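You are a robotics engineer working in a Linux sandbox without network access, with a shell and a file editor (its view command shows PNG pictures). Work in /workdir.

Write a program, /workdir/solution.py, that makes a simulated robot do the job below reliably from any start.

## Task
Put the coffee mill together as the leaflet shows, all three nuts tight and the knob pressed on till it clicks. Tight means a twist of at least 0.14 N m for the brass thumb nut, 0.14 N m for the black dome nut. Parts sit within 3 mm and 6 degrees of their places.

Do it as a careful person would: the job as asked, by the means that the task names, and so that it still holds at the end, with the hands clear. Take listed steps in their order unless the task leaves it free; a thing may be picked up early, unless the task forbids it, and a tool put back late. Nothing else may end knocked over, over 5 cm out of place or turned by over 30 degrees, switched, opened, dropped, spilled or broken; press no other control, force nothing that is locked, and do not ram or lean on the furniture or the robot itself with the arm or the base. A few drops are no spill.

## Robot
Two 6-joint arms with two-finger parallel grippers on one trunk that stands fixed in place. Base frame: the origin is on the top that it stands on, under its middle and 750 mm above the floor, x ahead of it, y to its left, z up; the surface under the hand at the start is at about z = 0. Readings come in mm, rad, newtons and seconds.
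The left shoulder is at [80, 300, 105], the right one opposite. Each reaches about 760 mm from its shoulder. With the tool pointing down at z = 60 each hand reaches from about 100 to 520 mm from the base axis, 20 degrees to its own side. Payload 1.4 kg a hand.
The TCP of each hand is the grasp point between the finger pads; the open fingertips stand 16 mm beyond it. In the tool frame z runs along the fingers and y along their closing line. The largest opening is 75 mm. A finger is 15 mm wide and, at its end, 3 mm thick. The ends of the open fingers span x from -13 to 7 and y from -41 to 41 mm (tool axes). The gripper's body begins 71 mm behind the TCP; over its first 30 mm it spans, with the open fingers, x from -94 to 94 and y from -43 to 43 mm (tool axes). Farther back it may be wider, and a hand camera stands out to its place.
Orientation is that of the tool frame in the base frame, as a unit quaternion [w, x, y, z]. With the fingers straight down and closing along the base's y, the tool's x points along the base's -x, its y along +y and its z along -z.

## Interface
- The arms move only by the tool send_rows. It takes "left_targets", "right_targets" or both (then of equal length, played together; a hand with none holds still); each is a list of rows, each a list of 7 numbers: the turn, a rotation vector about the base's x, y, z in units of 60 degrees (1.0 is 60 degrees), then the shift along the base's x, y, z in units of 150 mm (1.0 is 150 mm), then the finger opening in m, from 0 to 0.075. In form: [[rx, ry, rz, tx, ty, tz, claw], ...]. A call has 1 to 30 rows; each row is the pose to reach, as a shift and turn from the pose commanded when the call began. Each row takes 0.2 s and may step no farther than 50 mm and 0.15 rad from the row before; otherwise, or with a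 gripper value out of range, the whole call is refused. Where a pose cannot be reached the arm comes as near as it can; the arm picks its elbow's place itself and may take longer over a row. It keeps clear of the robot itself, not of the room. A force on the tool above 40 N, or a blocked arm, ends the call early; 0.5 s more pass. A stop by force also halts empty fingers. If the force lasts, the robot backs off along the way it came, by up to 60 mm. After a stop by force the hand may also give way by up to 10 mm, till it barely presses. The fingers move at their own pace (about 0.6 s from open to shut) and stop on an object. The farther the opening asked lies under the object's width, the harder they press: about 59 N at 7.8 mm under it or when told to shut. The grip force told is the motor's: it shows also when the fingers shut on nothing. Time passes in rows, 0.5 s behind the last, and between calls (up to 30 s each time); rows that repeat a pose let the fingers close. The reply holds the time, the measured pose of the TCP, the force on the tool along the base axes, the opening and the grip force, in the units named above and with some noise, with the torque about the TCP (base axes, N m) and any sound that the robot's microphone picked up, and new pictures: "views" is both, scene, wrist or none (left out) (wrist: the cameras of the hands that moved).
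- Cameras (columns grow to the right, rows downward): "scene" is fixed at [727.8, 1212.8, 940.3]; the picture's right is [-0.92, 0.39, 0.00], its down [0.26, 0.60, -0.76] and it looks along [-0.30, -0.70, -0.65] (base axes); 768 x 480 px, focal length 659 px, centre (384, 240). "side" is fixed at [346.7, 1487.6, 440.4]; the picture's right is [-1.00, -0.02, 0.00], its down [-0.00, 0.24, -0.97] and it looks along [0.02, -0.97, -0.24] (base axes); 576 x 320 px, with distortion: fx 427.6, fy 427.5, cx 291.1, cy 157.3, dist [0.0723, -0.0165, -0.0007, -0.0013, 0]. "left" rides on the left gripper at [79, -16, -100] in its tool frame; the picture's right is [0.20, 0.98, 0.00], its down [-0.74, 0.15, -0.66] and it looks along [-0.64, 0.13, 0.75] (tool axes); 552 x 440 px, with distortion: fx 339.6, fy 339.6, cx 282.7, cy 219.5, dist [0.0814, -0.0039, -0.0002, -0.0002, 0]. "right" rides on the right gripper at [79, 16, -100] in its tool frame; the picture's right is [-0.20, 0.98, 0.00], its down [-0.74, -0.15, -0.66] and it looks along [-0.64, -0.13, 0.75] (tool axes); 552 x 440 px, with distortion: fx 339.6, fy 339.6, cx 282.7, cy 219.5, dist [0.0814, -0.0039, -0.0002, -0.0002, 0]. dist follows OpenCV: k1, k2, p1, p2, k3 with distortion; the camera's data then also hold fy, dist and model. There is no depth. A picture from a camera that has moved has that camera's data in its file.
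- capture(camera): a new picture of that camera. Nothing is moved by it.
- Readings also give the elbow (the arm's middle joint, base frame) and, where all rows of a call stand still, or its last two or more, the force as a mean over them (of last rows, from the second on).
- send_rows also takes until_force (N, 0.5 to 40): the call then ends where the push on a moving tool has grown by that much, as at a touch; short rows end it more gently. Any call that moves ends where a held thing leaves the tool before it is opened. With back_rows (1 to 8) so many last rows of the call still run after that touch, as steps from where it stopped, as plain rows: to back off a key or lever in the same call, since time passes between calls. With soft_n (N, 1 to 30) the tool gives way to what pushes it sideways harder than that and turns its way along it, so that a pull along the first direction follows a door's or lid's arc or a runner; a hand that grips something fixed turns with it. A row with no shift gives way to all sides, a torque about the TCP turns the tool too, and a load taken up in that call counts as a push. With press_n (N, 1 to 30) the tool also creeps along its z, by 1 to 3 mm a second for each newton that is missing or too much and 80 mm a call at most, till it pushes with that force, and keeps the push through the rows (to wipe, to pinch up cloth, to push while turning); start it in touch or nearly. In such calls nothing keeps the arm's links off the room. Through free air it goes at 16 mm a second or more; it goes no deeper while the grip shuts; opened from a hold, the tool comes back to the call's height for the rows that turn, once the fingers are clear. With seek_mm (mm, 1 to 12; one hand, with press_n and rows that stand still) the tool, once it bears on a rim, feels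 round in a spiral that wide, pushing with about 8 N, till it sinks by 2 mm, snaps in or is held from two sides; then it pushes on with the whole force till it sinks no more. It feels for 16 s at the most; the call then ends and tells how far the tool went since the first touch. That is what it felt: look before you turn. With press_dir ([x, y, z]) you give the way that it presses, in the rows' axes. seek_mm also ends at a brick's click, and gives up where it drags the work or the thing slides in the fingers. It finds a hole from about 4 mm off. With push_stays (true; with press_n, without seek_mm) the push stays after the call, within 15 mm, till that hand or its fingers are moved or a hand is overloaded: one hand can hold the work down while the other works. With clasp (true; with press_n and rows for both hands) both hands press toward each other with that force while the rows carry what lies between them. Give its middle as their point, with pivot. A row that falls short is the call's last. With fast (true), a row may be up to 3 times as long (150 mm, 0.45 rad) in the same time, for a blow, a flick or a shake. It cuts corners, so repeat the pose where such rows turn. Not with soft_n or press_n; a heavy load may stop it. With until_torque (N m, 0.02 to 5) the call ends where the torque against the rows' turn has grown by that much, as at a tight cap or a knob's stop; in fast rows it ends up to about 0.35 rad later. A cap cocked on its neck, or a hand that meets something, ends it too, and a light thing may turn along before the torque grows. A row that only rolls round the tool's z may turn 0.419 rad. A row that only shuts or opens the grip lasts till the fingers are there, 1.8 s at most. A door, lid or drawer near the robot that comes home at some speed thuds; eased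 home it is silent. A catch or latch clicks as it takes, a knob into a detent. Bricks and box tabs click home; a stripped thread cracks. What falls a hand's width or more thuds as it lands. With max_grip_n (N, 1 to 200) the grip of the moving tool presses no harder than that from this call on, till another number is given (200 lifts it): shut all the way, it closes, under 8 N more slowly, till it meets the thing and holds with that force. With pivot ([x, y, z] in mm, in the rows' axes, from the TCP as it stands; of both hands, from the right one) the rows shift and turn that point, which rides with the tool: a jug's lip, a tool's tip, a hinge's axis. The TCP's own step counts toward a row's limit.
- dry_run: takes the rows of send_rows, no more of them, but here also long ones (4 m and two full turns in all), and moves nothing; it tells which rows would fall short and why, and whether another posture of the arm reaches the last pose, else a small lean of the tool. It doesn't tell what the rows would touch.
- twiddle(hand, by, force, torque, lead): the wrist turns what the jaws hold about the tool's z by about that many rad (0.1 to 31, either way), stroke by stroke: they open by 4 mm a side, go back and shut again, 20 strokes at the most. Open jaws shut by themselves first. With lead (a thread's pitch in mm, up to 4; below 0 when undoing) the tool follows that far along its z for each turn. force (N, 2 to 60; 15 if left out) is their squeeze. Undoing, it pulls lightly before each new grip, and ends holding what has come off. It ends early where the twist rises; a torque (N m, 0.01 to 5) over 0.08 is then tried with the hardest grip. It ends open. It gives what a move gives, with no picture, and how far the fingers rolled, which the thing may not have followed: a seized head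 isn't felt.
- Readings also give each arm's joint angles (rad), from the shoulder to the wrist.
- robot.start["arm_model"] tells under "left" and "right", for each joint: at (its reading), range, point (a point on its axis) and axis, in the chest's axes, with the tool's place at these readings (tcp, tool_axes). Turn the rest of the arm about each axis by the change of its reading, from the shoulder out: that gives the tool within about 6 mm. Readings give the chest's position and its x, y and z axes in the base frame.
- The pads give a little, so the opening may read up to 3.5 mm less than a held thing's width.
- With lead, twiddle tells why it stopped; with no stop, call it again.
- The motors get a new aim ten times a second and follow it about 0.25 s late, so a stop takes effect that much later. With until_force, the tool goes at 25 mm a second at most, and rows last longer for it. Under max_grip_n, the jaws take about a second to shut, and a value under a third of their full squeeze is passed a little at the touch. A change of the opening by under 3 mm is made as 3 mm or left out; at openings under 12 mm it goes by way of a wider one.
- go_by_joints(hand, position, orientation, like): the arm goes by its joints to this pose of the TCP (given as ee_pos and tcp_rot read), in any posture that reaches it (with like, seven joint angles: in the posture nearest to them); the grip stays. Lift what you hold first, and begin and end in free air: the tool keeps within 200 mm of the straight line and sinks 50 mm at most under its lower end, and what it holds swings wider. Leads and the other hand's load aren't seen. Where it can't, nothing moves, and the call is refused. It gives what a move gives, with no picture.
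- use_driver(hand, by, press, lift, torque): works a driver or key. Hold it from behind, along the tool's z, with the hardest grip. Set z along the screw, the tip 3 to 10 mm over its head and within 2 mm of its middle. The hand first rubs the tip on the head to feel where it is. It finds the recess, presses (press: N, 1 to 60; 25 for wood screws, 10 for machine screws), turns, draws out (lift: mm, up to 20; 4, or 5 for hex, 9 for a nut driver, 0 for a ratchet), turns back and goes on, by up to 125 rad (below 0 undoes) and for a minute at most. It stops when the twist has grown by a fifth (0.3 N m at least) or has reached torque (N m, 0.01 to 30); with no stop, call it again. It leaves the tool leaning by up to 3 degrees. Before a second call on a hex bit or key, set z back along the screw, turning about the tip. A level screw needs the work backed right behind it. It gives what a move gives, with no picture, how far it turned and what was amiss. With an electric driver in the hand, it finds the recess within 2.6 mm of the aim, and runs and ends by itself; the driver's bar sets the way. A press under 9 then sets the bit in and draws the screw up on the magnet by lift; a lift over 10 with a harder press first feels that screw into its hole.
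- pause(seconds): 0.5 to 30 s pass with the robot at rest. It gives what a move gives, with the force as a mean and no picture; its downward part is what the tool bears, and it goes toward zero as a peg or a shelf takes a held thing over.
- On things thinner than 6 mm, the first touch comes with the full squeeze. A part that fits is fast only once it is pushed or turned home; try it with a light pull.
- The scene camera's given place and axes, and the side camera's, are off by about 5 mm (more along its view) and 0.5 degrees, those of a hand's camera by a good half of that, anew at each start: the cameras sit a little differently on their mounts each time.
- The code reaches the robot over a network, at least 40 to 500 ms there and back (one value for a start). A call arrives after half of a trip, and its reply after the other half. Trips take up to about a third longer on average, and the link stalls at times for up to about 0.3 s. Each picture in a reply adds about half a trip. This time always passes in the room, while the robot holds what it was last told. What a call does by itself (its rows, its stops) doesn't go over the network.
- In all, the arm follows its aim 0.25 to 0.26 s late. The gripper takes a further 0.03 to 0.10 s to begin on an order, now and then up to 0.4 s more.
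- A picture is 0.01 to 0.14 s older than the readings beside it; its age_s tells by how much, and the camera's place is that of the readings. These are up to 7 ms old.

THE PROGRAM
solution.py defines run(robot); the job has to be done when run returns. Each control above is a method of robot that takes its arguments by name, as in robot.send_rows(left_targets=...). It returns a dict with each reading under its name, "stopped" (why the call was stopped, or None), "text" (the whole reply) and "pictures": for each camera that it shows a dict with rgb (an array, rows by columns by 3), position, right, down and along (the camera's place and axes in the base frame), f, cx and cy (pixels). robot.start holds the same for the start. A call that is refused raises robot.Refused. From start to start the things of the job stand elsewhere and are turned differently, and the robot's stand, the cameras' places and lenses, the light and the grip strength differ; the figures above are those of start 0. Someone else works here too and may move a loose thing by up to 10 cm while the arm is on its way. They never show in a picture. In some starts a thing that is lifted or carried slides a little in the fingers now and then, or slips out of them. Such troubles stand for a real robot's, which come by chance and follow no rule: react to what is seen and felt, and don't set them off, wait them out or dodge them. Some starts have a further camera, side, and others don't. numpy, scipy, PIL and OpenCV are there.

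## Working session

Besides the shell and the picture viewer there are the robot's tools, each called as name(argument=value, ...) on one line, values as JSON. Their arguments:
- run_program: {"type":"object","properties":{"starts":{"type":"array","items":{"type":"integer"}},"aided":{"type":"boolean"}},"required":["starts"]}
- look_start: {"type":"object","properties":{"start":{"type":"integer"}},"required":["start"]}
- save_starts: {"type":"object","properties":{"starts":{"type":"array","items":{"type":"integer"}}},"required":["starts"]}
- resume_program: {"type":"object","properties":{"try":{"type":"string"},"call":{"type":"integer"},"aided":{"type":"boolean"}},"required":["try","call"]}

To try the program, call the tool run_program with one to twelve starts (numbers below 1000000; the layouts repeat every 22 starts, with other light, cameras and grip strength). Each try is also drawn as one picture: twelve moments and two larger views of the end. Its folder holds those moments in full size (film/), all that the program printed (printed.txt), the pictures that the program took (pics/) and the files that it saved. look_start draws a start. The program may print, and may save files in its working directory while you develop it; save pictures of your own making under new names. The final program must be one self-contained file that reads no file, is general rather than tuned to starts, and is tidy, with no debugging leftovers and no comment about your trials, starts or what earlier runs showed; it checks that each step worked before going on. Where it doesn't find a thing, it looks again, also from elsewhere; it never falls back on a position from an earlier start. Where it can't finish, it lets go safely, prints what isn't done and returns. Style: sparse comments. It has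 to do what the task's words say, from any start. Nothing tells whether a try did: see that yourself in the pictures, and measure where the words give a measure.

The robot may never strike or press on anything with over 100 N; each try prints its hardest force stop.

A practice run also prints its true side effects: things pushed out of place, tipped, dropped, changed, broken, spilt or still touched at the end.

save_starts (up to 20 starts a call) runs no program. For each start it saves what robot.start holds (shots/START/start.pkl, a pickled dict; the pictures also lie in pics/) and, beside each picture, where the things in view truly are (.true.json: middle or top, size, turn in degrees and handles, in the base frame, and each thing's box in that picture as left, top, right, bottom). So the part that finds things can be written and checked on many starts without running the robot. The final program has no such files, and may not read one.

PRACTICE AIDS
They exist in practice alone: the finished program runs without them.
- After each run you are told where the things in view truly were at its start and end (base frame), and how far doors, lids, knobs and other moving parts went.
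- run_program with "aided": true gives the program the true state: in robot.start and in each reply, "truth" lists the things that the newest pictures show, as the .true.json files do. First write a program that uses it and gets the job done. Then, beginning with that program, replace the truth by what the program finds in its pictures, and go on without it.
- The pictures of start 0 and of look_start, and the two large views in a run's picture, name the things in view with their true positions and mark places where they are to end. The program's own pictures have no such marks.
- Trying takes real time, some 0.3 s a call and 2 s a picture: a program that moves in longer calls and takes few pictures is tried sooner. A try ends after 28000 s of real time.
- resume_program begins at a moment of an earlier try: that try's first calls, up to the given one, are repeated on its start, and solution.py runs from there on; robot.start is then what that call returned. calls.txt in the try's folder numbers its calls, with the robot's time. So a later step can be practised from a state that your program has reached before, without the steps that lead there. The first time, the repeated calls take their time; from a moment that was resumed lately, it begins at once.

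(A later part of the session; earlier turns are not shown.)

```bash
cd /workdir && cat src/75_planning.py
```

```text
# ---------------------------------------------------------------- where parts are held and where they belong

TURNS = np.arange(24) * PI / 12


class Hold:
    """Where an upright part is pinched: fingertips down to `level`, across `width`, first opened by `gap` more.
    With a gap below zero the fingers go into a hollow and spread. A `spare` hold is for carrying only."""

    def __init__(self, level, width, headings=TURNS / DEG, at=(0, 0), gap=20, leans=range(-132, 133, 6), spare=False,
                 frame=np.eye(4)):
        self.level, self.width, self.at, self.spare, self.frame = level, width, at, spare, frame
        self.opening, self.shut = width + gap, 0.0 if gap > 0 else OPEN
        self.tools = [self.tool(heading * DEG, lean * DEG) for heading in headings for lean in leans]

    def tool(self, heading, lean):
        R = hand_turn(heading, lean)
        p = vec(*self.at, 0) - R @ PAD
        p[2] = self.level - min(R[2] @ (x, 0, TIP) for x in (-5.4, 5.9))
        return self.frame @ pose(p, R)


class Seat:
    """Where a part belongs on its parent. Along z of `frame` it is free above `clear`, may catch at the
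    `gates` and comes to rest or is let go at `rest`."""

    def __init__(self, parent, place, gates, clear, play, rest=0.0, lean=46, frame=np.eye(4), spot=(0, 0)):
        self.parent, self.place, self.gates, self.clear, self.play = parent, place, gates, clear, play
        self.rest, self.lean, self.frame, self.spot = rest, lean * DEG, frame, spot
        self.level = frame[2, 2] < 0.5

    def way(self, home):
        poses = [home @ self.frame @ pose((*self.spot, h)) @ inv(self.frame) for h in (self.rest, self.clear + 8)]
        return poses + [lifted(poses[-1], RISE)] * int(self.level)


RISE = 45.0
LYING = pose(R=[(0, 0, -1), (-1, 0, 0), (0, 1, 0)])
ACROSS = [h + d for h in (0, 180) for d in (0, 15, -15, 30, -30)]
HOLDS = {
    "body": [Hold(64, 28, gap=-16, leans=(16, 22, 28))],
    "drawer": [Hold(31, 7.9, (0, 180), (0, -3.95), 12)] + [
        Hold(22, 4.9, (90, 270), (x, 45), spare=True) for x in (-42, 42)],
    "ring": [Hold(14, 41.7, [h + d for h in (0, 180) for d in range(-45, 46, 15)])],
    "spindle": [Hold(50, 9.8)],
    "hopper": [Hold(36.5, 18.8, ACROSS, gap=16)] + [
        Hold(36.5, 3.1, (a - 90, a + 90), 38.5 * rz(a * DEG)[:2, 0], 16, range(30, 61, 6), True)
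        for a in (25, 40, 55, 125, 140, 155, 205, 220, 235, 305, 320, 335)],
    "nut": [Hold(4.5, 21.5, gap=16)],
    "lid": [Hold(7, 29.8)],
    "wheel": [Hold(1.5, 39)],
    "crank": [Hold(1, 23.3, (0, 15, -15, 180, 165, 195), gap=16)],
    "dome": [Hold(2.5, 21.4)],
    "knob": [Hold(22, 28.6), Hold(-6, 40, (0, 180), (0, 20), 16, range(-42, 49, 6), True, LYING)],
}
PUSHER = Hold(13, 0, (), (0, -31))
SEATS = {
    "drawer": Seat("body", (0, FRONT, SILL), [107.4], 109, 1.5, 38, 31, frame=pose((0, 107.35, 0)) @ FORWARD, spot=(0, 4.5)),
    "ring": Seat("body", (0, 0, POCKET), [14], 14, 1.0, 6),
    "spindle": Seat("body", (0, 0, POCKET), [8], 30, 0.6),
    "hopper": Seat("body", (0, 0, PLATE), [54.5, 41.9, 33.5, 17, 8], 91, 0.8),
    "nut 1": Seat("body", (STUD, STUD, PLATE + EAR), [12.5], 13, 0.8, 6.3),
    "nut 2": Seat("body", (-STUD, -STUD, PLATE + EAR), [12.5], 13, 0.8, 6.3),
    "lid": Seat("spindle", (0, 0, 60), [45, 32.4, 24], 45, 0.6),
    "wheel": Seat("spindle", (0, 0, 74), [31, 18.4, 10], 31, 0.8),
    "crank": Seat("spindle", (0, 0, 84), [21, 8.4], 21, 0.6),
    "dome": Seat("spindle", (0, 0, 91.4), [13.6], 14, 0.8, 6.7),
    "knob": Seat("crank", (CRANK, 0, 7.4), [15.8], 16, 0.6, 10, 31),
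}
STAND = Seat("block", (0, 0, 14), [8], 10, 0.6)
LOOSE = {"spindle": spread(0.3, (0.3, 0.3, 12)), "crank": about((19, 0, 0), spread(0.8, (2, 4, 5)))}
FOOT = (-70, -70), (70, 70)
LANE = (-52, -212), (52, -65)


class Move:
    """An arm, how it holds a thing (G: the tool in the thing's axes) and the pose that the thing is to get."""

    def __init__(self, arm, thing, hold, G, goal):
        self.arm, self.thing, self.hold, self.G, self.goal = arm, thing, hold, G, goal


def filled(P):
    """Points all over the convex figure that the points P span on the table."""
    corners = P[ConvexHull(P[:, :2]).vertices, :2]
    rim = np.vstack([np.linspace(a, b, math.ceil(norm(b - a) / 10), endpoint=False)
                     for a, b in zip(corners, np.roll(corners, -1, 0))])
    rim = rim[np.unique(np.round(rim / 7), axis=0, return_index=True)[1]]
    return np.vstack([rim.mean(0) + (rim[::k] - rim.mean(0)) * s for k, s in ((1, 1), (2, 0.65), (4, 0.3))])


def corners_of(rectangle):
    return np.array([(x, y, 0) for x, _ in rectangle for _, y in rectangle], float)


def gaps(poses, rectangle, P):
    """For each pose, how far the points P stay outside a rectangle in its axes."""
    Q = (P - poses[:, None, :2, 3]) @ poses[:, :2, :2]
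    return np.linalg.norm(np.maximum(np.maximum(rectangle[0] - Q, Q - rectangle[1]), 0), axis=2).min(1)


def longest_run(good):
    """Indices of the longest unbroken stretch of a ring of flags, counting down."""
    n = len(good)
    runs = ([*itertools.takewhile(lambda i: good[i], ((k - j) % n for j in range(n)))] for k in range(n))
    return max(runs, key=len)


class Planner:
    def __init__(self, world):
        self.world, self.site, self.whim = world, None, 0.0
        self.holds = {kind: [hold for hold in holds for _ in hold.tools] for kind, holds in HOLDS.items()}
        self.tools = {kind: np.array([G for hold in holds for G in hold.tools]) for kind, holds in HOLDS.items()}
        self.spare = {kind: np.array([hold.spare for hold in holds]) for kind, holds in self.holds.items()}
        self.feet = np.vstack([circle(r, 40, *a.base[:2, 3]) for a in world.arms for r in (100, 60)] + [circle(60, 30)])
        self.swing = Solid([rod(CRANK + 9, -13, 24), rod(CRANK - 6, 7.5, 30, True)], 20, 2)

    def on_table(self, poses, rectangle):
        P = (poses[:, None, :2, :2] @ corners_of(rectangle)[:, :2, None])[..., 0] + poses[:, None, :2, 3]
        return np.all(self.world.beyond_table(P) < 10, 1)

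    def outline(self, thing):
        return filled(apply(thing.T, thing.solid.hull))

    def home(self, name, site=None):
        """Where a part will be, with the body at its site and the crank as the leaflet has it."""
        if name == "body":
            return self.site if site is None else site
        return self.home(SEATS[name].parent, site) @ pose(SEATS[name].place)

    def homes(self, thing):
        seat, turns = SEATS[thing.name], thing.solid.turns or 24
        parent = self.world[seat.parent]
        T = parent.T @ pose(seat.place) if parent.done else self.home(thing.name)
        turns = (4 if parent.done else 24) if thing.name == "crank" else turns
        return [T @ flat(0, 0, 2 * PI * k / turns) for k in range(turns)]

    # ------------------------------------------------------------ carrying a part

    def ease(self, arm, thing, ways, seat=None, grips=slice(None)):
        """The cost of each grip (columns) for taking a thing through each list of poses (rows)."""
        T = np.asarray(ways)[:, :, None] @ self.tools[thing.kind][grips]
        lean, spare = np.arccos(np.clip(-T[..., 2, 2], -1, 1)), self.spare[thing.kind][grips]
        camera = T[..., :3, :] @ (87, 0, -107, 1) - arm.base[:3, 3] * (1, 1, 0)
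        fine = (lean < seat.lean) & ~spare if seat else lean < 62 * DEG
        fine &= (np.abs(T[..., 2, 1]) < 0.2) & (T[..., 2, :] @ (-94, 0, -62, 1) > 2) & (camera[..., 2] > 21)
        fine &= np.hypot(camera[..., 0], camera[..., 1]) > 85
        cost = np.full(fine.shape, np.inf)
        cost[fine] = arm.strain(arm.backward(T[fine])) + 0.6 * lean[fine] ** 2
        return cost.max(1) + 0.5 * spare

    def passage(self, arm, thing, way, grip, obstacles):
        """Joint values for a grip along a list of poses, if the open hand has room there; else None."""
        G, opening = self.tools[thing.kind][grip], self.holds[thing.kind][grip].opening
        path = [arm.solve(T @ G, 0.03) for T in [way[0], lifted(way[0], 15), *way[1:]]]
        if any(q is None for q in path) or self.world.room(arm, path, opening, None, obstacles, -2, True) < 0.5:
            return None
        if thing.name != "body" and self.world.room(arm, path[:2], opening, None, [(thing.solid, way[0])], -2, True) < -0.5:
            return None
        return path

    def takes(self, arm, thing, skip=(), most=40):
        """The easiest grips by which an arm can take a thing where it lies: {grip: (cost, joint values)}."""
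        way = [thing.T, lifted(thing.T, self.rise(thing))]
        cost, obstacles = self.ease(arm, thing, [way])[0], self.world.obstacles(skip=[thing, *skip])
        cost, found = cost + self.whim * self.world.rng.random(len(cost)), {}
        for grip in np.argsort(cost)[:np.isfinite(cost).sum()]:
            path = self.passage(arm, thing, way, grip, obstacles) if len(found) < most else None
            if path:
                found[grip] = cost[grip], path
        return found

    def rise(self, thing):
        """How far a thing has to be lifted to come free."""
        seat = SEATS.get(thing.name)
        if seat and not seat.level and thing.parent is self.world[seat.parent]:
            return max(20.0, seat.clear + 8 - (thing.node.T[2, 3] - seat.place[2]))
        return RISE

    def choose(self, thing, goals, ways, extra, seat=None):
        """The cheapest move that takes a thing through one of the ways."""
        options, obstacles = [], self.world.obstacles(skip=[thing])
        takes = {arm: self.takes(arm, thing, most=150) for arm in self.world.arms}
        for arm, found in takes.items():
            grips = list(found)
            cost = 2 * self.ease(arm, thing, ways, seat, grips) + [found[g][0] for g in grips] + extra[:, None]
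            order = np.argsort(cost, None)[:min(1500, np.isfinite(cost).sum())]
            options += [(cost[k, n], arm, k, grips[n]) for k, n in zip(*np.unravel_index(order, cost.shape))]
        barred = set()
        for _, arm, k, grip in sorted(options, key=lambda o: o[0]):
            G, hold = self.tools[thing.kind][grip], self.holds[thing.kind][grip]
            key = arm, *np.round((ways[k][0] @ G)[:3].ravel() * 20)
            if key in barred or (arm, grip) in barred:
                continue
            path = self.passage(arm, thing, ways[k], grip, obstacles)
            if path and not arm.allowed(takes[arm][grip][1][::-1], hold.opening):
                barred.add((arm, grip))
            elif path and arm.allowed(path[::-1], hold.opening):
                return Move(arm, thing, hold, G, goals[k])
            else:
                barred.add(key)
        return None

    def to_seat(self, thing):
        seat, homes = SEATS[thing.name], self.homes(thing)
        extra = np.zeros(len(homes))
        if thing.name == "crank":
            toward = bearing(self.world.right.base[:3, 3] - homes[0][:3, 3])
            extra += [abs(wrap(yaw_of(T) - toward)) < 50 * DEG for T in homes]
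        move = self.choose(thing, homes, np.array([seat.way(T) for T in homes]), extra, seat)
        if move:
            move.goal = inv(self.world[seat.parent].T) @ move.goal
        return move

    def to_spot(self, thing, shun=None):
        """A move to a free spot of the table from which the thing is easier to fit."""
        world, seat = self.world, SEATS[thing.name]
        taken = [self.outline(t) for t in world.things.values() if t.known and t is not thing and not t.done]
        taken += [self.feet, filled(apply(self.site, corners_of(FOOT)))]
        if not world["drawer"].done and thing.name != "drawer":
            taken.append(filled(apply(self.site, corners_of(LANE) * (0.8, 1, 1))))
        if shun:
            taken += [circle(r, 30, *shun.middle[:2]) for r in (40, 80)]
        attitudes = [np.eye(4)] * (thing.name != "spindle")
        if tilt_of(thing.T) > 150 * DEG:
            attitudes = [thing.solid.resting(0, 0, ry(PI / 2))]
        elif tilt_of(thing.T) > 20 * DEG:
            attitudes.append(shifted(thing.T, thing.middle * (-1, -1, 0)))
        gives = {arm: self.ease(arm, thing, [seat.way(T) for T in self.homes(thing)], seat).min(0)
                 for arm in world.arms}
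        goals, extra = [], []
        for attitude in attitudes:
            shape = apply(attitude, thing.solid.hull)[:, :2]
            rectangle = shape.min(0), shape.max(0)
            spots = np.array([flat(x, y, yaw) for x in range(60, 520, 30) for y in range(-210, 720, 30) for yaw in TURNS])
            spots = spots[self.on_table(spots, rectangle)]
            gap = np.concatenate([gaps(s, rectangle, np.vstack(taken)) for s in np.array_split(spots, 12)])
            cost = (np.maximum(55 - gap, 0) / 30) ** 2 + np.linalg.norm(spots[:, :3, 3] - thing.middle, axis=1) / 1500
            ways = np.stack([spots @ attitude, lifted(spots @ attitude, RISE)], 1)[gap > 12]
            stands = tilt_of(attitude) < 20 * DEG
            promise = np.full(len(ways), np.inf)
            for arm, give in gives.items():
                then = 2 * give
                if not stands and goals:
                    some = np.array(goals[:400])
                    then = np.minimum(then, 3 + self.ease(arm, thing, np.stack([some, lifted(some, RISE)], 1)).min(0))
                grips = np.argsort(then)[:min(150 if stands else 400, np.isfinite(then).sum())]
                if len(grips) and len(ways):
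                    promise = np.minimum(promise, (self.ease(arm, thing, ways, grips=grips) + then[grips]).min(1))
            cost = cost[gap > 12] + np.minimum(promise, 15) + 0.3 * world.rng.random(len(ways))
            cost[np.abs(ways[:, 0] - thing.T)[:, :3].reshape(-1, 12) @ np.tile((20, 20, 20, 1), 3) < 60] += 15
            best = np.argsort(cost)[:1200]
            goals, extra = goals + list(ways[best, 0]), extra + list(cost[best])
        if not goals:
            return None
        ways = np.stack([goals, lifted(goals, RISE)], 1)
        return self.choose(thing, goals, ways, np.array(extra))

    def loose(self):
        return [t for t in self.world.things.values() if t.known and t.name in SEATS and not t.parent]

    def can_take(self, thing, skip):
        return any(self.takes(arm, thing, skip, 1) for arm in self.world.arms)

    def to_clear(self, thing, possible=None):
        """A move that takes away a neighbour which keeps the hands from a thing."""
        near = [t for t in self.loose() if t is not thing and norm(t.middle - thing.middle) < 320]
        near.sort(key=lambda t: norm(t.middle - thing.middle))
        for skip in [[t] for t in near] + [near[:n] for n in range(2, len(near) + 1)]:
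            if (possible or self.can_take)(thing, skip):
                for other in skip:
                    move = self.to_spot(other, thing)
                    if move:
                        return move
        return None

    def raking(self, thing, skip=()):
        """An arm, its opening, a tool pose that lays a finger over a far thing and the pull that brings it in."""
        world, options = self.world, []
        arm = min(world.arms, key=lambda a: norm(thing.middle - a.base[:3, 3]))
        reach = (thing.middle - arm.base[:3, 3]) * (1, 1, 0)
        out, obstacles = unit(reach), world.obstacles(skip=[thing, *skip])
        size = ((apply(thing.T, thing.solid.hull) - thing.middle) @ out).max()
        for beyond, lean, side, width in itertools.product((24, 16, 8, 0, -8), range(44, 84, 3), (1, -1), (0, OPEN)):
            R = hand_turn(bearing(out), lean * DEG, side * PI / 2)
            finger = (SKIN + (0, width / 2, 0)) * (1, -np.sign(R[2, 1]), 1) @ R.T
            T = pose(thing.middle + out * (size + beyond) - finger[:8].mean(0), R)
            T[2, 3] = -finger[:, 2].min()
            options.append((lean - 0.7 * beyond + width / 20 + 3 * (side != arm.side), width, T, size + beyond))
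        for _, width, T, lap in sorted(options, key=lambda o: o[0]) if norm(reach) > 520 else ():
            for pull in (110, 75, 45) if arm.solve(lifted(T, RISE), 0.01) is not None else ():
                way = [lifted(T, RISE)] + [shifted(T, -out * d) for d in np.linspace(0, lap + pull, 6)]
                path = [arm.solve(P, 0.01) for P in way]
                if all(q is not None for q in path) and world.room(arm, path, width, None, [], -2, True) > 0:
                    if world.room(arm, path, width, None, obstacles, -20, True) > 12:
                        return arm, width, T, -out * (lap + pull)
        return None

    def pushing(self, drawer, only=None):
        """An arm and its tool poses (above, before the knob, with the drawer shut) to push the drawer in."""
        world, options = self.world, []
        home, obstacles = world["body"].T @ pose(SEATS["drawer"].place), world.obstacles(skip=[drawer])
        before = home @ pose((0, min(0, (inv(home) @ drawer.T)[1, 3]) - 12, 0))
        for arm, heading, lean in itertools.product([only] if only else world.arms, (0, PI), range(-24, 37, 6)):
            G = turned(PUSHER.tool(heading, lean * DEG), vec(10 * DEG, 0, 0), vec(0, -31, 13))
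            poses = [lifted(before @ G, RISE), before @ G, home @ G]
            path = [arm.solve(T, 0.05) for T in poses]
            if all(q is not None for q in path) and world.room(arm, path, 0, None, obstacles, alone=True) > 2:
                options.append((max(arm.strain(q) for q in path) + (lean * DEG) ** 2, arm, poses))
        if not options:
            raise Stuck("the drawer cannot be pushed in")
        return min(options, key=lambda o: o[0])[1:]

    # ------------------------------------------------------------ turning a nut

    def mill(self, site, names=("body", "drawer", "spindle", "hopper")):
        """What stands in the way of the hands once the mill is built up at a site."""
        world = self.world
        return ([(world[n].solid, self.home(n, site)) for n in names] +
                [(world[n].solid, world[n].T) for n in ("easel", "block") if world[n].known])

    def circles(self, arm, thing, axis, obstacles):
        """For some leans: the grip, and joint values at every turn about a nut where the open hand has room."""
        hold = HOLDS[thing.kind][0]
        for lean in (8, 16, 24, 32, 40):
            G, ring = lifted(hold.tool(0, lean * DEG), 2.5 * (thing.kind == "dome")), []
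            for turn in np.arange(48) * PI / 24:
                q = arm.solve(axis @ flat(0, 0, turn) @ G, 0.05)
                free = q is not None and self.world.room(arm, [q], hold.width + 12, None, obstacles, alone=True) > 2
                ring.append(q if free else None)
            yield G, ring

    def posts(self, arm, axis, obstacles, crank):
        """Tool poses (outside, inside the crank's circle) in which shut fingers bar the crank's way."""
        toward = bearing(arm.base[:3, 3] - axis[:3, 3])
        for side, lean in itertools.product(np.arange(-60, 61, 15) * DEG, (50 * DEG, 65 * DEG, 80 * DEG)):
            out, R = rz(toward + side)[:, 0], hand_turn(toward + side + PI, lean)
            poses = [pose(axis[:3, 3] + out * r - 24 * UP - R @ (5.9, 0, TIP), R) for r in (115, 70)]
            path = [arm.solve(T, 0.05) for T in poses]
            if crank is not None and abs(wrap(toward + side - crank)) < 25 * DEG or any(q is None for q in path):
                continue
            if self.world.room(arm, path, 0, None, obstacles, alone=True) > 8:
                yield poses, outer_balls(arm, path[1], 0), float(arm.strain(path[1]))

    def turning(self, thing, site, obstacles, crank=None):
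        """How to turn a nut: (worth, arm, grip, stroke as (from, to), the other hand's post), or None."""
        axis, options = self.home(thing.name, site), []
        for arm in self.world.arms:
            if options and max(o[0] for o in options) > 90 * DEG:
                break
            posts, extra = [(None, None, 0)], []
            if thing.name == "dome":
                posts = list(self.posts(self.world.other(arm), axis, obstacles, crank))
                extra = [(self.swing, self.home("crank", site))]
            for G, ring in self.circles(arm, thing, axis, obstacles + extra) if posts else ():
                hands = [q is not None and outer_balls(arm, q, 35) for q in ring]
                for post, shape, strain in posts:
                    run = longest_run([h is not False and (post is None or apart(h, shape) > 16) for h in hands])
                    span = (len(run) - 1) * PI / 24
                    if span > 45 * DEG:
                        worth = min(span, 170 * DEG) + 0.8 * (-G[2, 2] - 1) - 0.2 * strain
                        options.append((worth, arm, G, (run[0] * PI / 24, run[0] * PI / 24 - span), post))
        return max(options, key=lambda o: o[0], default=None)

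    # ------------------------------------------------------------ the body's site

    def level_way(self, arm, body, G, goal, obstacles):
        """Joint values that lift the body, carry it upright to a pose and hold it above that."""
        def polar(T):
            d = T[:3, 3] - arm.base[:3, 3]
            return vec(bearing(d), math.hypot(d[0], d[1]), wrap(yaw_of(T @ G @ pose(R=DOWN)) - bearing(d)))

        start, end, load = polar(body.T), polar(goal), (body, inv(G))
        n = 2 + int(np.abs((end - start) * (300, 1, 100)).max() / 15)
        for bulge, rise in itertools.product((0, 50, -50, 100, 160), (60, 75, 45, 90, 32)):
            path = []
            for t in np.linspace(0, 1, n):
                swing, far, turn = start + (end - start) * t + (0, bulge * math.sin(PI * t), 0)
                T = flat(*(arm.base[:2, 3] + far * rz(swing)[:2, 0]), swing + turn - yaw_of(G @ pose(R=DOWN)), rise)
                path.append(arm.solve(T @ G, 0.03))
            if all(q is not None for q in path) and self.world.room(arm, path, 15, load, obstacles, alone=True) > 14:
                return path
        return None

    def to_site(self, site, skip=()):
        """A move of the body to a site, with its way; or None."""
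        body = self.world["body"]
        obstacles = self.world.obstacles(skip=[body, *skip])
        for arm in self.world.arms:
            for grip in self.takes(arm, body, skip):
                G = self.tools["body"][grip]
                if self.passage(arm, body, [site, lifted(site, RISE)], grip, obstacles):
                    move = Move(arm, body, HOLDS["body"][0], G, site)
                    move.path = self.level_way(arm, body, G, site, obstacles)
                    if move.path:
                        return move
        return None

    def in_the_way(self, sites, moved):
        """For each loose part, at which of the sites it would have to be cleared away, and how near it is."""
        for thing in self.loose():
            foot, lane = (gaps(sites, rectangle, self.outline(thing)) for rectangle in (FOOT, LANE))
            yield thing, moved & (foot < 22) | (lane < 10) & (thing.name != "drawer"), foot

    def workable(self, site):
        """Whether the steps that need most room can be done at a site."""
        world, obstacles = self.world, self.mill(site, ["body"])
        drawer, seat = world["drawer"], SEATS["drawer"]
        way = seat.way(self.home("drawer", site))
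        if not any(self.passage(arm, drawer, way, grip, obstacles) for arm in world.arms
                   for grip in np.flatnonzero(np.isfinite(self.ease(arm, drawer, [way], seat)[0]))):
            return False
        plans = (self.turning(world[name], site, self.mill(site)) for name in ("dome", "nut 1", "nut 2"))
        return all(plan and plan[0] > 65 * DEG for plan in plans)

    def choose_site(self):
        """Choose where the mill is built: both arms reach it there and the drawer has room to go in."""
        world, body, left = self.world, self.world["body"], self.world.left
        sites = np.array([flat(*body.T[:2, 3], yaw_of(body.T))] + [
            flat(*(left.base[:2, 3] + far * rz(swing * DEG)[:2, 0]), yaw)
            for far in range(240, 390, 20) for swing in range(-78, 19, 4) for yaw in TURNS])
        moved = np.arange(len(sites)) > 0
        cost = moved * 3 + np.linalg.norm(sites[:, :3, 3] - body.T[:3, 3], axis=1) / 400
        cost += (np.maximum(np.linalg.norm(sites[:, :3, 3] - world.right.base[:3, 3], axis=1) - 600, 0) / 90) ** 2
        cost += (np.maximum(275 - np.linalg.norm(sites[:, :2, 3] - left.base[:2, 3], axis=1), 0) / 35) ** 2
        fixed = np.vstack([self.feet] + [self.outline(world[n]) for n in ("easel", "block") if world[n].known])
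        cost[(gaps(sites, LANE, fixed) < 10) | moved & ((gaps(sites, FOOT, fixed) < 22) | ~self.on_table(sites, FOOT))] = np.inf
        for thing, blocks, gap in self.in_the_way(sites, moved):
            cost += np.where(blocks, 2 + (thing.solid.radius > 60), np.maximum(45 - gap, 0) / 45)
        sites, moved, cost = (a[np.isfinite(cost)] for a in (sites, moved, cost))
        for name, weight in (("drawer", 0.7), ("hopper", 0.3), ("knob", 0.7)):
            seat, thing = SEATS[name], world[name]
            ways = sites[:, None] @ np.array(seat.way(self.home(name, np.eye(4))))
            relays = [1.5 * np.isinf(self.ease(arm, thing, [[thing.T]])) * (name == "drawer") for arm in world.arms]
            cost += np.min([weight * self.ease(arm, thing, ways, seat) + relay + (arm is not left)
                            for arm, relay in zip(world.arms, relays)], (0, 2))
        lifts = [self.ease(arm, body, np.stack([sites, lifted(sites, RISE)], 1)) +
                 self.ease(arm, body, [[body.T, lifted(body.T, 32)]]) for arm in world.arms]
        cost += np.where(moved, 0.3 * np.min(lifts, (0, 2)), 0)
        for _ in range(40):
            k = np.argmin(cost)
            if not np.isfinite(cost[k]):
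                break
            blockers = [thing for thing, blocks, _ in self.in_the_way(sites[[k]], moved[[k]]) if blocks[0]]
            alike = (np.linalg.norm(sites[:, :3, 3] - sites[k, :3, 3], axis=1) < 30) & (sites[:, :3, 0] @ sites[k, :3, 0] > 0.9)
            if (not moved[k] or self.to_site(sites[k], blockers)) and self.workable(sites[k]):
                self.site = sites[k]
                return bool(moved[k])
            cost[alike] += 1.5
            cost[k] = np.inf
        raise Stuck("there is no room to build the mill")
```

```bash
cd /workdir && cat src/80_handling.py
```

```text
# ---------------------------------------------------------------- fitting a held part

SPOTS = np.array([(x, y) for x in np.arange(-4, 4.1, 0.25) for y in np.arange(-4, 4.1, 0.25)])


class Fitting:
    """A held part on its way to its seat. Heights and offsets count from the seat, in its frame."""

    def __init__(self, world, move, seat=None):
        self.world, self.arm, self.thing, self.goal = world, move.arm, move.thing, move.goal
        self.seat = seat or SEATS[self.thing.name]
        self.parent, self.depth = world[self.seat.parent], 9.0 if self.seat.level else 4.5
        self.spot, self.turn, self.doubt, self.drift = vec(*self.seat.spot), 0.0, 1.0, np.zeros(2)

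    def offset(self):
        return twist(self.parent.T @ self.goal @ self.seat.frame, self.thing.T @ self.seat.frame)

    def tool_at(self, height, spot=None, turn=0.0):
        place = flat(*(self.spot if spot is None else spot), self.turn + turn, height)
        return self.parent.T @ self.goal @ self.seat.frame @ place @ inv(self.thing.node.T @ self.seat.frame)

    def joints(self, height, spot=None, rise=0.0, turn=0.0):
        q = self.arm.nearest(lifted(self.tool_at(height, spot, turn), rise), 10 if height > self.seat.clear else 5)
        if q is None:
            raise Stuck(f"the {self.thing.name} cannot be brought to its place")
        return q

    def touched(self, height):
        U = (self.parent.tool() @ (self.goal @ self.seat.frame)).inverse() @ self.thing.tool() @ self.seat.frame
        self.world.belief.tell(U, pose(U.T[:3, 3] * (1, 1, 0) + height * UP, U.T[:3, :3]), (FREE, FREE, 0.5), FREE)

    def sink(self, height):
        """Aim the part at a height. Gives the height that it comes to."""
        now = self.offset()[2]
        self.arm.follow([self.joints(h) for h in np.linspace(now, height, 2 + int(abs(now - height) / 5))[1:]], 6)
        return self.offset()[2]

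    def peck(self, gate):
        """Try the likeliest spots on a rim in turn till the part sinks."""
        centre, play = vec(*self.seat.spot), self.seat.play
        spots = SPOTS * (1, 0.3 if self.seat.level else 1) + centre
        chance = np.exp(-0.5 * np.sum(SPOTS ** 2, 1) / self.doubt ** 2)
        near = cdist(spots, spots) < play + 0.3
        for _ in range(7):
            chance *= 1 - 0.85 * np.exp(-(np.linalg.norm(spots - self.offset()[:2], axis=1) / play) ** 4)
            spot = spots[np.argmax(near @ chance)]
            path = [self.joints(gate + h * self.depth, spot - self.drift) for h in (0.55, 0.55, -0.2, -1)]
            self.arm.follow([self.joints(gate + 0.55 * self.depth, self.offset()[:2])] + path)
            offset = self.offset()
            self.drift += 0.4 * (offset[:2] - spot)
            if offset[2] < gate - 0.4 * self.depth:
                self.spot = offset[:2]
                return True
        return False

    def rub(self, gate):
        """Slide and twirl a part that is already caught on the spindle to and fro, under a light push."""
        arm, point = self.arm, self.thing.node.T[:3, 3]
        twirl = (11 if self.thing.name == "crank" else 3) * DEG
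        for way in self.world.rng.uniform(0, PI) + vec(0, 1.9, 0.9, 2.6, 1.4):
            spot, rows = self.offset()[:2], []
            for push, turn in zip((1, 1, 0, -0.4, -0.7, -1, -1, 0, 0.4, 0.7, 1, 0), (1, 1, 0, -1, -1, 0) * 2):
                q = self.joints(gate - 0.3, spot, turn=turn * twirl)
                rows.append(q + arm.yielded(q, 3 * push * rz(way)[:, 0] - 2 * UP, point))
            arm.play(rows)
            if self.offset()[2] < gate - 1.6:
                self.spot = self.offset()[:2] / 2
                return True
        return False

    def pass_gate(self, gate):
        arm, above = self.arm, gate + 0.7 * self.depth
        caught = self.seat.parent == "spindle" and gate < self.seat.gates[0]
        if self.offset()[2] > above + 2:
            arm.line(self.tool_at(above), 10)
            self.world.watch(arm, self.parent)
        if self.offset()[2] > gate + 1:
            arm.settle(self.tool_at(min(above, self.offset()[2])), 0.6, (self.thing.node.T @ self.seat.frame)[:3, 3],
                       counts=(1, 1, 1 if self.seat.level else 0.2))
        square = caught and self.thing.name == "crank"
        for self.turn in vec(*(0, 25, -25, 0, 45) if square else (0, 0, 1, -1, 0)) * DEG + self.turn:
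            if self.sink(gate - self.depth) < gate - 0.45 * self.depth:
                return True
            self.world.watch(arm, self.parent)
            if self.offset()[2] < gate - 0.7 * self.depth:
                return True
            if abs(self.offset()[2] - gate) < 3:
                self.touched(gate)
            if caught and self.rub(gate) or not square and self.peck(gate):
                return True
            self.doubt *= 1.35
            arm.follow([self.joints(above, self.offset()[:2])])
            self.world.watch(arm, self.parent)
        return False

    def lower(self):
        """Bring the part in as far as it goes by itself."""
        seat, arm = self.seat, self.arm
        self.world.travel(arm, self.joints(seat.clear + 8, rise=RISE * seat.level))
        self.world.watch(arm, self.parent, True)
        if seat.level:
            arm.line(self.tool_at(seat.clear + 10))
            self.world.watch(arm, self.parent)
        for gate in seat.gates:
            if not self.pass_gate(gate):
                return False
        if seat.level:
            self.sink(seat.rest)
            arm.line(self.tool_at(seat.rest, (0, -1)), 6)
            return self.offset()[2] < seat.rest + 12
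        return any(self.sink(seat.rest - k * self.depth) < seat.rest + 2 for k in (0.9, 2))

    def withdraw(self):
        self.sink(self.seat.clear + 8)

    def press(self):
        """Push straight down, harder step by step, till the part clicks home."""
        arm, point, trim = self.arm, self.thing.node.T[:3, 3], np.zeros(6)
        self.spot = self.offset()[:2]
        for force in range(4, 37, 4):
            if self.snapped():
                break
            q = self.joints(self.offset()[2])
            trim += 0.6 * (q - arm.q)
            arm.play([q + trim + arm.yielded(q, -force * UP, point)], 10)
        arm.play([arm.q], 12)

    def snapped(self):
        return "snap" in self.arm.heard or "click" in self.arm.heard


# ---------------------------------------------------------------- turning a nut

TWIST = 0.2


class Turning:
    """Strokes of a hand about a nut's axis. Turns count anticlockwise; a tightening stroke goes from hi to lo."""

    def __init__(self, world, thing, arm, G, stroke):
        self.world, self.thing, self.arm, self.G, (self.hi, self.lo) = world, thing, arm, G, stroke
        self.opening, self.at = HOLDS[thing.kind][0].width + 12, self.hi
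        self.place = np.add(SEATS[thing.name].place, UP * POCKET * (thing.name == "dome"))

    def tool_at(self, turn, height=0.0):
        return self.world["body"].T @ pose(self.place + height * UP, rz(turn)) @ self.G

    def arc(self, start, end, height=0.0, pace=0.25):
        turns = np.linspace(start, end, 1 + math.ceil(abs(end - start) / pace))[1:]
        path = [self.arm.nearest(self.tool_at(turn, height), 3) for turn in turns]
        if any(q is None for q in path):
            raise Stuck(f"the {self.thing.name} cannot be turned")
        return path

    def enter(self):
        arm, world = self.arm, self.world
        world.open(arm, self.opening)
        for height, self.at in itertools.product((34, 26, 20), np.linspace(self.hi, self.lo, 6)):
            q = arm.solve(self.tool_at(self.at, height), 0.02)
            if q is not None and world.room(arm, [q], self.opening) > 2:
                break
        world.travel(arm, q, False)
        world.watch(arm, self.thing, True)
        arm.line(self.tool_at(self.at))
        world.watch(arm, self.thing)

    def stroke(self, start, end, force, pace=0.25, torque=None):
        """Go to `start` with open fingers and turn to `end` with this grip. False if the twist stopped the hand."""
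        arm = self.arm
        back = [arm.aim] + self.arc(self.at, start)
        arm.send(back + back[-1:] * 2, [self.opening] * (len(back) + 1) + [0], fast=True, max_grip_n=force)
        turn = self.arc(start, end, -1.0, pace)[:30]
        whole = arm.send(turn, fast=pace > 0.14, **({"until_torque": torque} if torque else {}))
        middle = (start + end) / 2
        self.at = middle + rotvec(arm.T[:3, :3] @ self.tool_at(middle)[:3, :3].T)[2]
        return whole

    def tighten(self):
        """Run the nut down in a light grip, then turn it slowly in a firm one till the twist keeps stopping it."""
        span, stops = self.hi - self.lo, 0
        for _ in range(math.ceil(7 * 2 * PI / span)):
            if not self.stroke(self.hi, self.lo, 15, torque=0.1):
                break
        for _ in range(math.ceil(7 * 2 * PI / span)):
            stops = 0 if self.stroke(self.hi, self.lo, 200, 0.12, TWIST) else stops + 1
            if stops > 2 and self.hi - self.at < 70 * DEG:
                return True
        return False

    def turn_by(self, angle):
        for part in np.diff(np.linspace(0, angle, 1 + math.ceil(abs(angle) / (self.hi - self.lo)))):
            start = min(max(self.at, self.lo - min(part, 0)), self.hi - max(part, 0))
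            self.stroke(start, start + part, 27)
        self.arm.jaws(self.opening)

    def leave(self):
        self.arm.jaws(self.opening)
        self.world.rise(self.arm, 32)
```

```bash
cd /workdir && cat src/90_job.py
```

```text
# ---------------------------------------------------------------- the job

WEIGHT = 13.0
DROOP = turned(np.eye(4), vec(0, 12.5 * DEG, 0), vec(19.5, 0, 0))


class Job:
    def __init__(self, robot):
        self.world = World(robot)
        self.planner, self.finder, self.undo = Planner(self.world), Finder(self.world), {}
        self.troubles, self.surveyed, self.pointings = 0, False, 0

    # ------------------------------------------------------------ taking and putting down

    def grasp(self, move):
        """Shut the fingers on a thing as planned. False if it isn't where it was thought to be."""
        world, arm, thing, hold, G = self.world, move.arm, move.thing, move.hold, move.G
        was, rise = thing.T, self.planner.rise(thing)
        world.open(arm, hold.opening + 4 * (hold.shut == 0))
        world.travel(arm, arm.nearest(lifted(was @ G, rise), 10))
        if not world.check(arm, thing) or norm(thing.middle - apply(was, thing.solid.middle)) > 15:
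            return False
        path, others = [arm.nearest(lifted(thing.T @ G, h), 2) for h in (15, 0)], world.obstacles(skip=[thing])
        if any(q is None for q in path) or world.room(arm, path, hold.opening, None, others, -2) < -2:
            return False
        arm.opening = hold.opening
        arm.line(lifted(thing.T @ G, min(rise, 22)))
        world.look(arm, thing)
        arm.line(lifted(thing.T @ G, 1), 6)
        world.look(arm, thing)
        arm.settle(thing.T @ G, 0.8)
        arm.jaws(hold.shut)
        if abs(arm.width + 1.5 * (1 if hold.shut == 0 else -1) - hold.width) < 4:
            return True
        self.planner.whim += 0.5
        arm.jaws(hold.opening)
        world.rise(arm, rise)
        return False

    def take(self, move):
        world, arm, thing, rise = self.world, move.arm, move.thing, self.planner.rise(move.thing)
        if not self.grasp(move):
            return False
        origin = self.undo[thing].goal if thing.on(world["body"]) and thing in self.undo else thing.T
        self.undo[thing] = Move(arm, thing, move.hold, move.G, thing.T if thing.name == "body" else origin)
        world.attach(arm, thing, apply(move.G, PAD))
        start, arm.load, arm.heard = arm.T, WEIGHT * (thing.name == "body"), ""
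        if not arm.line(lifted(start, rise), 8, 15):
            raise Stuck(f"the {thing.name} is held fast")
        world.watch(arm)
        return True

    def put(self, move):
        """Set the held thing down on the table at the move's goal."""
        world, arm, thing = self.world, move.arm, move.thing

        def tool(height):
            return lifted(move.goal @ inv(thing.node.T), height)

        if thing.name != "body":
            world.travel(arm, arm.nearest(tool(RISE), 15))
        world.look(arm, *world.near(move.goal[:3, 3]))
        arm.line(tool(8), 10, 15)
        for depth in (3, 8):
            arm.line(tool(-depth), 5, 10)
            if thing.T[2, 3] - move.goal[2, 3] > 1.5 - depth:
                break
        self.let_go(arm, move.hold.opening, None)
        world.rise(arm, RISE)
        world.check(arm, thing)

    def let_go(self, arm, opening, parent):
        thing, arm.held, arm.load = arm.held, None, 0.0
        arm.follow([arm.q], 8)
        if parent:
            thing.hang(parent, spread(1.0, 2.0))
        else:
            thing.lay(thing.T, 2)
        arm.jaws(opening)

    def shift(self, move):
        if self.take(move):
            self.put(move)

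    def fetch(self, thing):
        """Get a part into a hand that can fit it; it may have to be brought nearer, turned or freed first."""
        for _ in range(10):
            self.finder.find_lost()
            move = self.planner.to_seat(thing)
            if move and self.take(move):
                return move
            if not move:
                self.rearrange(thing)
        raise Stuck(f"the {thing.name} could not be taken")

    def rearrange(self, thing):
        move = self.planner.to_spot(thing) or self.planner.to_clear(thing)
        if not move and self.planner.raking(thing):
            self.rake(thing)
            return
        move = move or self.planner.to_clear(thing, self.planner.raking)
        if not move:
            raise Stuck(f"the {thing.name} is out of reach")
        self.shift(move)

    def rake(self, thing):
        """Draw a far thing nearer with a finger laid over it."""
        world = self.world
        arm, width, T, pull = self.planner.raking(thing)
        world.open(arm, width)
        world.travel(arm, arm.nearest(lifted(T, RISE), 10))
        if not world.check(arm, thing):
            return
        arm, width, T, pull = self.planner.raking(thing) or (arm, width, T, pull)
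        arm.jaws(width)
        arm.line(lifted(T, RISE), within=12)
        arm.load = -1.5
        arm.line(T, 8, 12)
        arm.line(shifted(T, pull), 7, 12)
        arm.load = 0.0
        world.rise(arm, RISE + 10)
        thing.lose(thing.middle + pull / 2)

    # ------------------------------------------------------------ the steps

    def place_body(self, body):
        planner = self.planner
        if any(t.parent is body for t in self.world.things.values()):
            planner.site, body.done = body.T, True
            return
        moved = np.array([planner.choose_site()])
        for _ in range(10):
            self.finder.find_lost()
            blockers = [thing for thing, blocks, _ in planner.in_the_way(planner.site[None], moved) if blocks[0]]
            if blockers:
                self.rearrange(blockers[0])
                continue
            if moved[0]:
                move = planner.to_site(planner.site)
                if not move:
                    break
                if not self.take(move):
                    continue
                move.arm.follow(move.path, 16)
                self.put(move)
                if not body.known or norm(twist(planner.site, body.T) * (1, 1, 1, 150, 150, 150)) > 30:
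                    break
            planner.site, body.done = body.T, True
            return
        raise Stuck("the body could not be set in a good place")

    def insert(self, thing):
        """Fetch a part and bring it into its seat; it is still held."""
        move = self.fetch(thing)
        for _ in range(2):
            fitting = Fitting(self.world, move)
            if fitting.lower() or thing.name == "knob" and fitting.snapped():
                return move, fitting
            fitting.withdraw()
        raise Stuck(f"the {thing.name} does not go in")

    def release(self, move, fitting, height):
        """Let go of a part, which then comes to rest at this height in its seat."""
        thing, seat = move.thing, fitting.seat
        place = move.goal @ seat.frame @ flat(0, 0, fitting.turn, height) @ inv(seat.frame)
        if thing.name == "crank":
            place = place @ DROOP
        self.let_go(move.arm, move.hold.opening, fitting.parent)
        thing.put(place, spread((0.6, 0.6, 0.4), (0.5, 0.5, 2)), fitting.parent, LOOSE.get(thing.name, spread(1.0, 2.0)))
        self.world.rise(move.arm, 28)
        self.world.watch(move.arm, fitting.parent)

    def seated(self, arm, thing):
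        """Whether the camera shows a part in its seat; a crank that isn't screwed down yet droops."""
        if not self.world.check(arm, thing):
            return False
        seat, T, droops = SEATS[thing.name], thing.node.T, thing.name == "crank"
        miss = seat.frame[:3, :3].T @ (T[:3, 3] - seat.place)
        return abs(miss[2] - 3.3 * droops) < 2.4 and norm(miss[:2]) < 2.8 and tilt_of(T) < (16 if droops else 4) * DEG

    def fit(self, thing):
        if thing.parent is self.world[SEATS[thing.name].parent]:
            arm = self.finder.approach(thing.middle, unit(thing.middle * (1, 1, 0)) - 1.5 * UP, 170, [thing])
            thing.done = bool(arm) and self.seated(arm, thing)
        if not thing.done:
            move, fitting = self.insert(thing)
            self.release(move, fitting, 0.0)
            thing.done = self.seated(move.arm, thing)

    def fit_drawer(self, drawer):
        world, seat = self.world, SEATS["drawer"]
        if drawer.parent is None:
            move, fitting = self.insert(drawer)
            self.release(move, fitting, fitting.offset()[2])
        for beyond in (12, 30, 55):
            arm, poses = self.planner.pushing(drawer)
            world.open(arm, 0)
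            world.travel(arm, arm.nearest(poses[0]))
            if not world.check(arm, drawer):
                return
            arm, poses = self.planner.pushing(drawer, arm)
            arm.line(poses[1])
            arm.line(poses[2], 8)
            arm.play([arm.q + arm.yielded(arm.q, world["body"].T[:3, 1] * beyond / 3, (0, 0, 8))], 8)
            gap = (arm.T[:3, 3] - poses[2][:3, 3]) @ -world["body"].T[:3, 1]
            drawer.put(pose(np.add(seat.place, (0, -max(gap, 0), 0))), spread((1, 3, 0.3), 1), world["body"], spread(2, 2))
            arm.line(shifted(poses[2], world["body"].T[:3, 1] * -(max(gap, 0) + 10)), 10)
            world.rise(arm, RISE)
            world.watch(arm, world["body"])
            if self.seated(arm, drawer):
                drawer.done = True
                return

    def fit_nut(self, nut):
        world, seat = self.world, SEATS[nut.name]
        if nut.parent is None:
            move, fitting = self.insert(nut)
            self.release(move, fitting, seat.rest)
        dome = nut.name == "dome"
        obstacles = world.obstacles(skip=[nut, world["crank"]] if dome else [nut])
        plan = self.planner.turning(nut, world["body"].T, obstacles, yaw_of(world["crank"].T) if dome else None)
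        if not plan:
            raise Stuck(f"there is no room to turn the {nut.name}")
        _, arm, G, stroke, post = plan
        helper, turning = world.other(arm), Turning(world, nut, arm, G, stroke)
        world.park(helper)
        turning.enter()
        if dome:
            world.open(helper, 0)
            world.travel(helper, helper.nearest(post[0]), False)
            world.watch(helper, world["hopper"])
            helper.line(post[1])
        nut.fast = turning.tighten()
        nut.put(pose(seat.place), spread((0.4, 0.4, 0.3), 0.5), nut.parent, spread((1, 1, 4), 2))
        if dome:
            self.free_crank(turning, helper, post)
        turning.leave()
        nut.done = self.seated(arm, nut) and nut.fast

    def free_crank(self, turning, helper, post):
        """Take the barring fingers away and turn the crank by its nut to where the leaflet has it."""
        world, crank, dome = self.world, self.world["crank"], turning.thing
        turning.arm.jaws(turning.opening)
        if dome.fast:
            crank.put(flat(0, 0, yaw_of(crank.node.T), SEATS["crank"].place[2]), spread(0.4, 1), crank.parent,
                      spread(0.6, (1, 1, 5)))
        world.spin(bearing(post[1][:3, 3] - dome.middle) + 11 * DEG)
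        helper.line(post[0], 8)
        found = world.check(helper, crank)
        world.park(helper)
        for _ in range(3):
            turn = self.crank_error()
            if not (found and dome.fast) or abs(turn) < 4 * DEG:
                break
            turning.turn_by(turn)
            world.spin(yaw_of(crank.T) + turn)
            world.look(turning.arm, crank)

    def fit_knob(self, knob):
        if knob.parent is None:
            move, fitting = self.insert(knob)
        else:
            move = self.grip([knob.T])
            move.goal, move.arm.heard = flat(*SEATS["knob"].place[:2], yaw_of(knob.node.T), SEATS["knob"].place[2]), ""
            self.world.attach(move.arm, knob, apply(move.G, PAD))
            fitting = Fitting(self.world, move)
        try:
            fitting.press()
        finally:
            knob.fast |= fitting.snapped()
            if knob.parent is move.arm and abs(move.arm.width - move.arm.held_width) < 5:
                self.release(move, fitting, 0.0 if knob.fast else fitting.offset()[2])
        knob.done = self.seated(move.arm, knob) and knob.fast

    def grip(self, way):
        """Shut the fingers on the knob where it is, in a grip that can follow these poses."""
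        ways = np.array([[way[-1], lifted(way[-1], 28)]])
        move = self.planner.choose(self.world["knob"], way[-1:], ways, np.zeros(1), SEATS["knob"])
        if not move or not self.grasp(move):
            raise Stuck("the knob could not be gripped")
        return move

    def crank_error(self):
        return wrap(yaw_of(self.world["body"].T) - yaw_of(self.world["crank"].T))

    def point_crank(self):
        """Lead the crank round by its knob, toward where the leaflet has it."""
        world, knob = self.world, self.world["knob"]
        turn, axis = np.clip(self.crank_error(), -30 * DEG, 30 * DEG), world["spindle"].T[:3, 3]
        way = [shifted(knob.T, apply(turned(np.eye(4), UP * a, axis), knob.middle) - knob.middle)
               for a in np.linspace(0, turn, 4)[1:]]
        move = self.grip(way)
        arm, G = move.arm, inv(knob.T) @ move.arm.T
        for T in way:
            arm.line(T @ G, 6)
        arm.settle(way[-1] @ G, 1.0, counts=(1, 1, 0))
        arm.jaws(move.hold.opening)
        world.spin(bearing(apply(arm.T @ inv(G), knob.solid.middle) - axis))
        world.rise(arm, 28)
        world.check(arm, world["crank"])

    # ------------------------------------------------------------ the whole

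    def put_back(self, move):
        if move.thing.name == "spindle" and tilt_of(move.goal) < 20 * DEG:
            move = Move(move.arm, move.thing, move.hold, move.G, inv(self.world["block"].T) @ move.goal)
            fitting = Fitting(self.world, move, STAND)
            fitting.lower()
            self.release(move, fitting, 0.0)
        else:
            self.put(move)

    def recover(self):
        """Empty the hands and take them out of the way."""
        world = self.world
        for arm in sorted(world.arms, key=lambda a: a.T[2, 3]):
            thing, arm.load = arm.held, WEIGHT * (arm.held is world["body"])
            if thing and abs(arm.width - arm.held_width) > 5:
                arm.held, arm.load = None, 0.0
                thing.lose(thing.middle)
            elif thing:
                world.rise(arm, 30)
                self.put_back(self.undo[thing])
            elif arm.width > 5 and arm.squeeze > 5:
                arm.jaws(arm.width + 12)
            if norm((arm.q - arm.rest) * LEVER) > 30:
                world.rise(arm, RISE)
        for arm in world.arms:
            world.park(arm)

    def advance(self):
        """Do the first step that is still open. False if there is none."""
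        world = self.world
        self.finder.find_lost()
        thing = next((world[name] for name in ("body", *SEATS) if not world[name].done), None)
        if thing:
            steps = {"body": self.place_body, "drawer": self.fit_drawer, "nut": self.fit_nut, "dome": self.fit_nut,
                     "knob": self.fit_knob}
            steps.get(thing.kind, self.fit)(thing)
            if not thing.done:
                raise Stuck(f"the {thing.name} is not in its place")
        elif abs(self.crank_error()) > (1.5 + self.pointings / 2) * DEG and self.pointings < 8:
            self.pointings += 1
            self.point_crank()
        else:
            return False
        return True

    def attempt(self, action):
        """Whether an action went through."""
        try:
            action()
            return True
        except (Stuck, self.world.robot.Refused) as trouble:
            print(trouble)
            return False

    def work(self):
        if any(arm.held for arm in self.world.arms):
            self.recover()
        if not self.surveyed:
            self.finder.survey()
            self.surveyed = True
        while self.advance():
            self.troubles, self.planner.whim = 0, 0.0

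    def run(self):
        for arm in self.world.arms:
            self.attempt(lambda: self.world.wake(arm))
        for _ in range(20):
            if self.attempt(self.work) or self.troubles > 4:
                break
            self.troubles += 1
            self.planner.whim += 0.5
            self.attempt(self.recover)
        for _ in range(3):
            if self.attempt(self.recover):
                break
        missing = [name for name in SEATS if not (self.world[name].done and self.world[name].known)]
        print("Not in place: " + ", ".join(missing) if missing else "The mill is put together.")


def run(robot):
    Job(robot).run()
```

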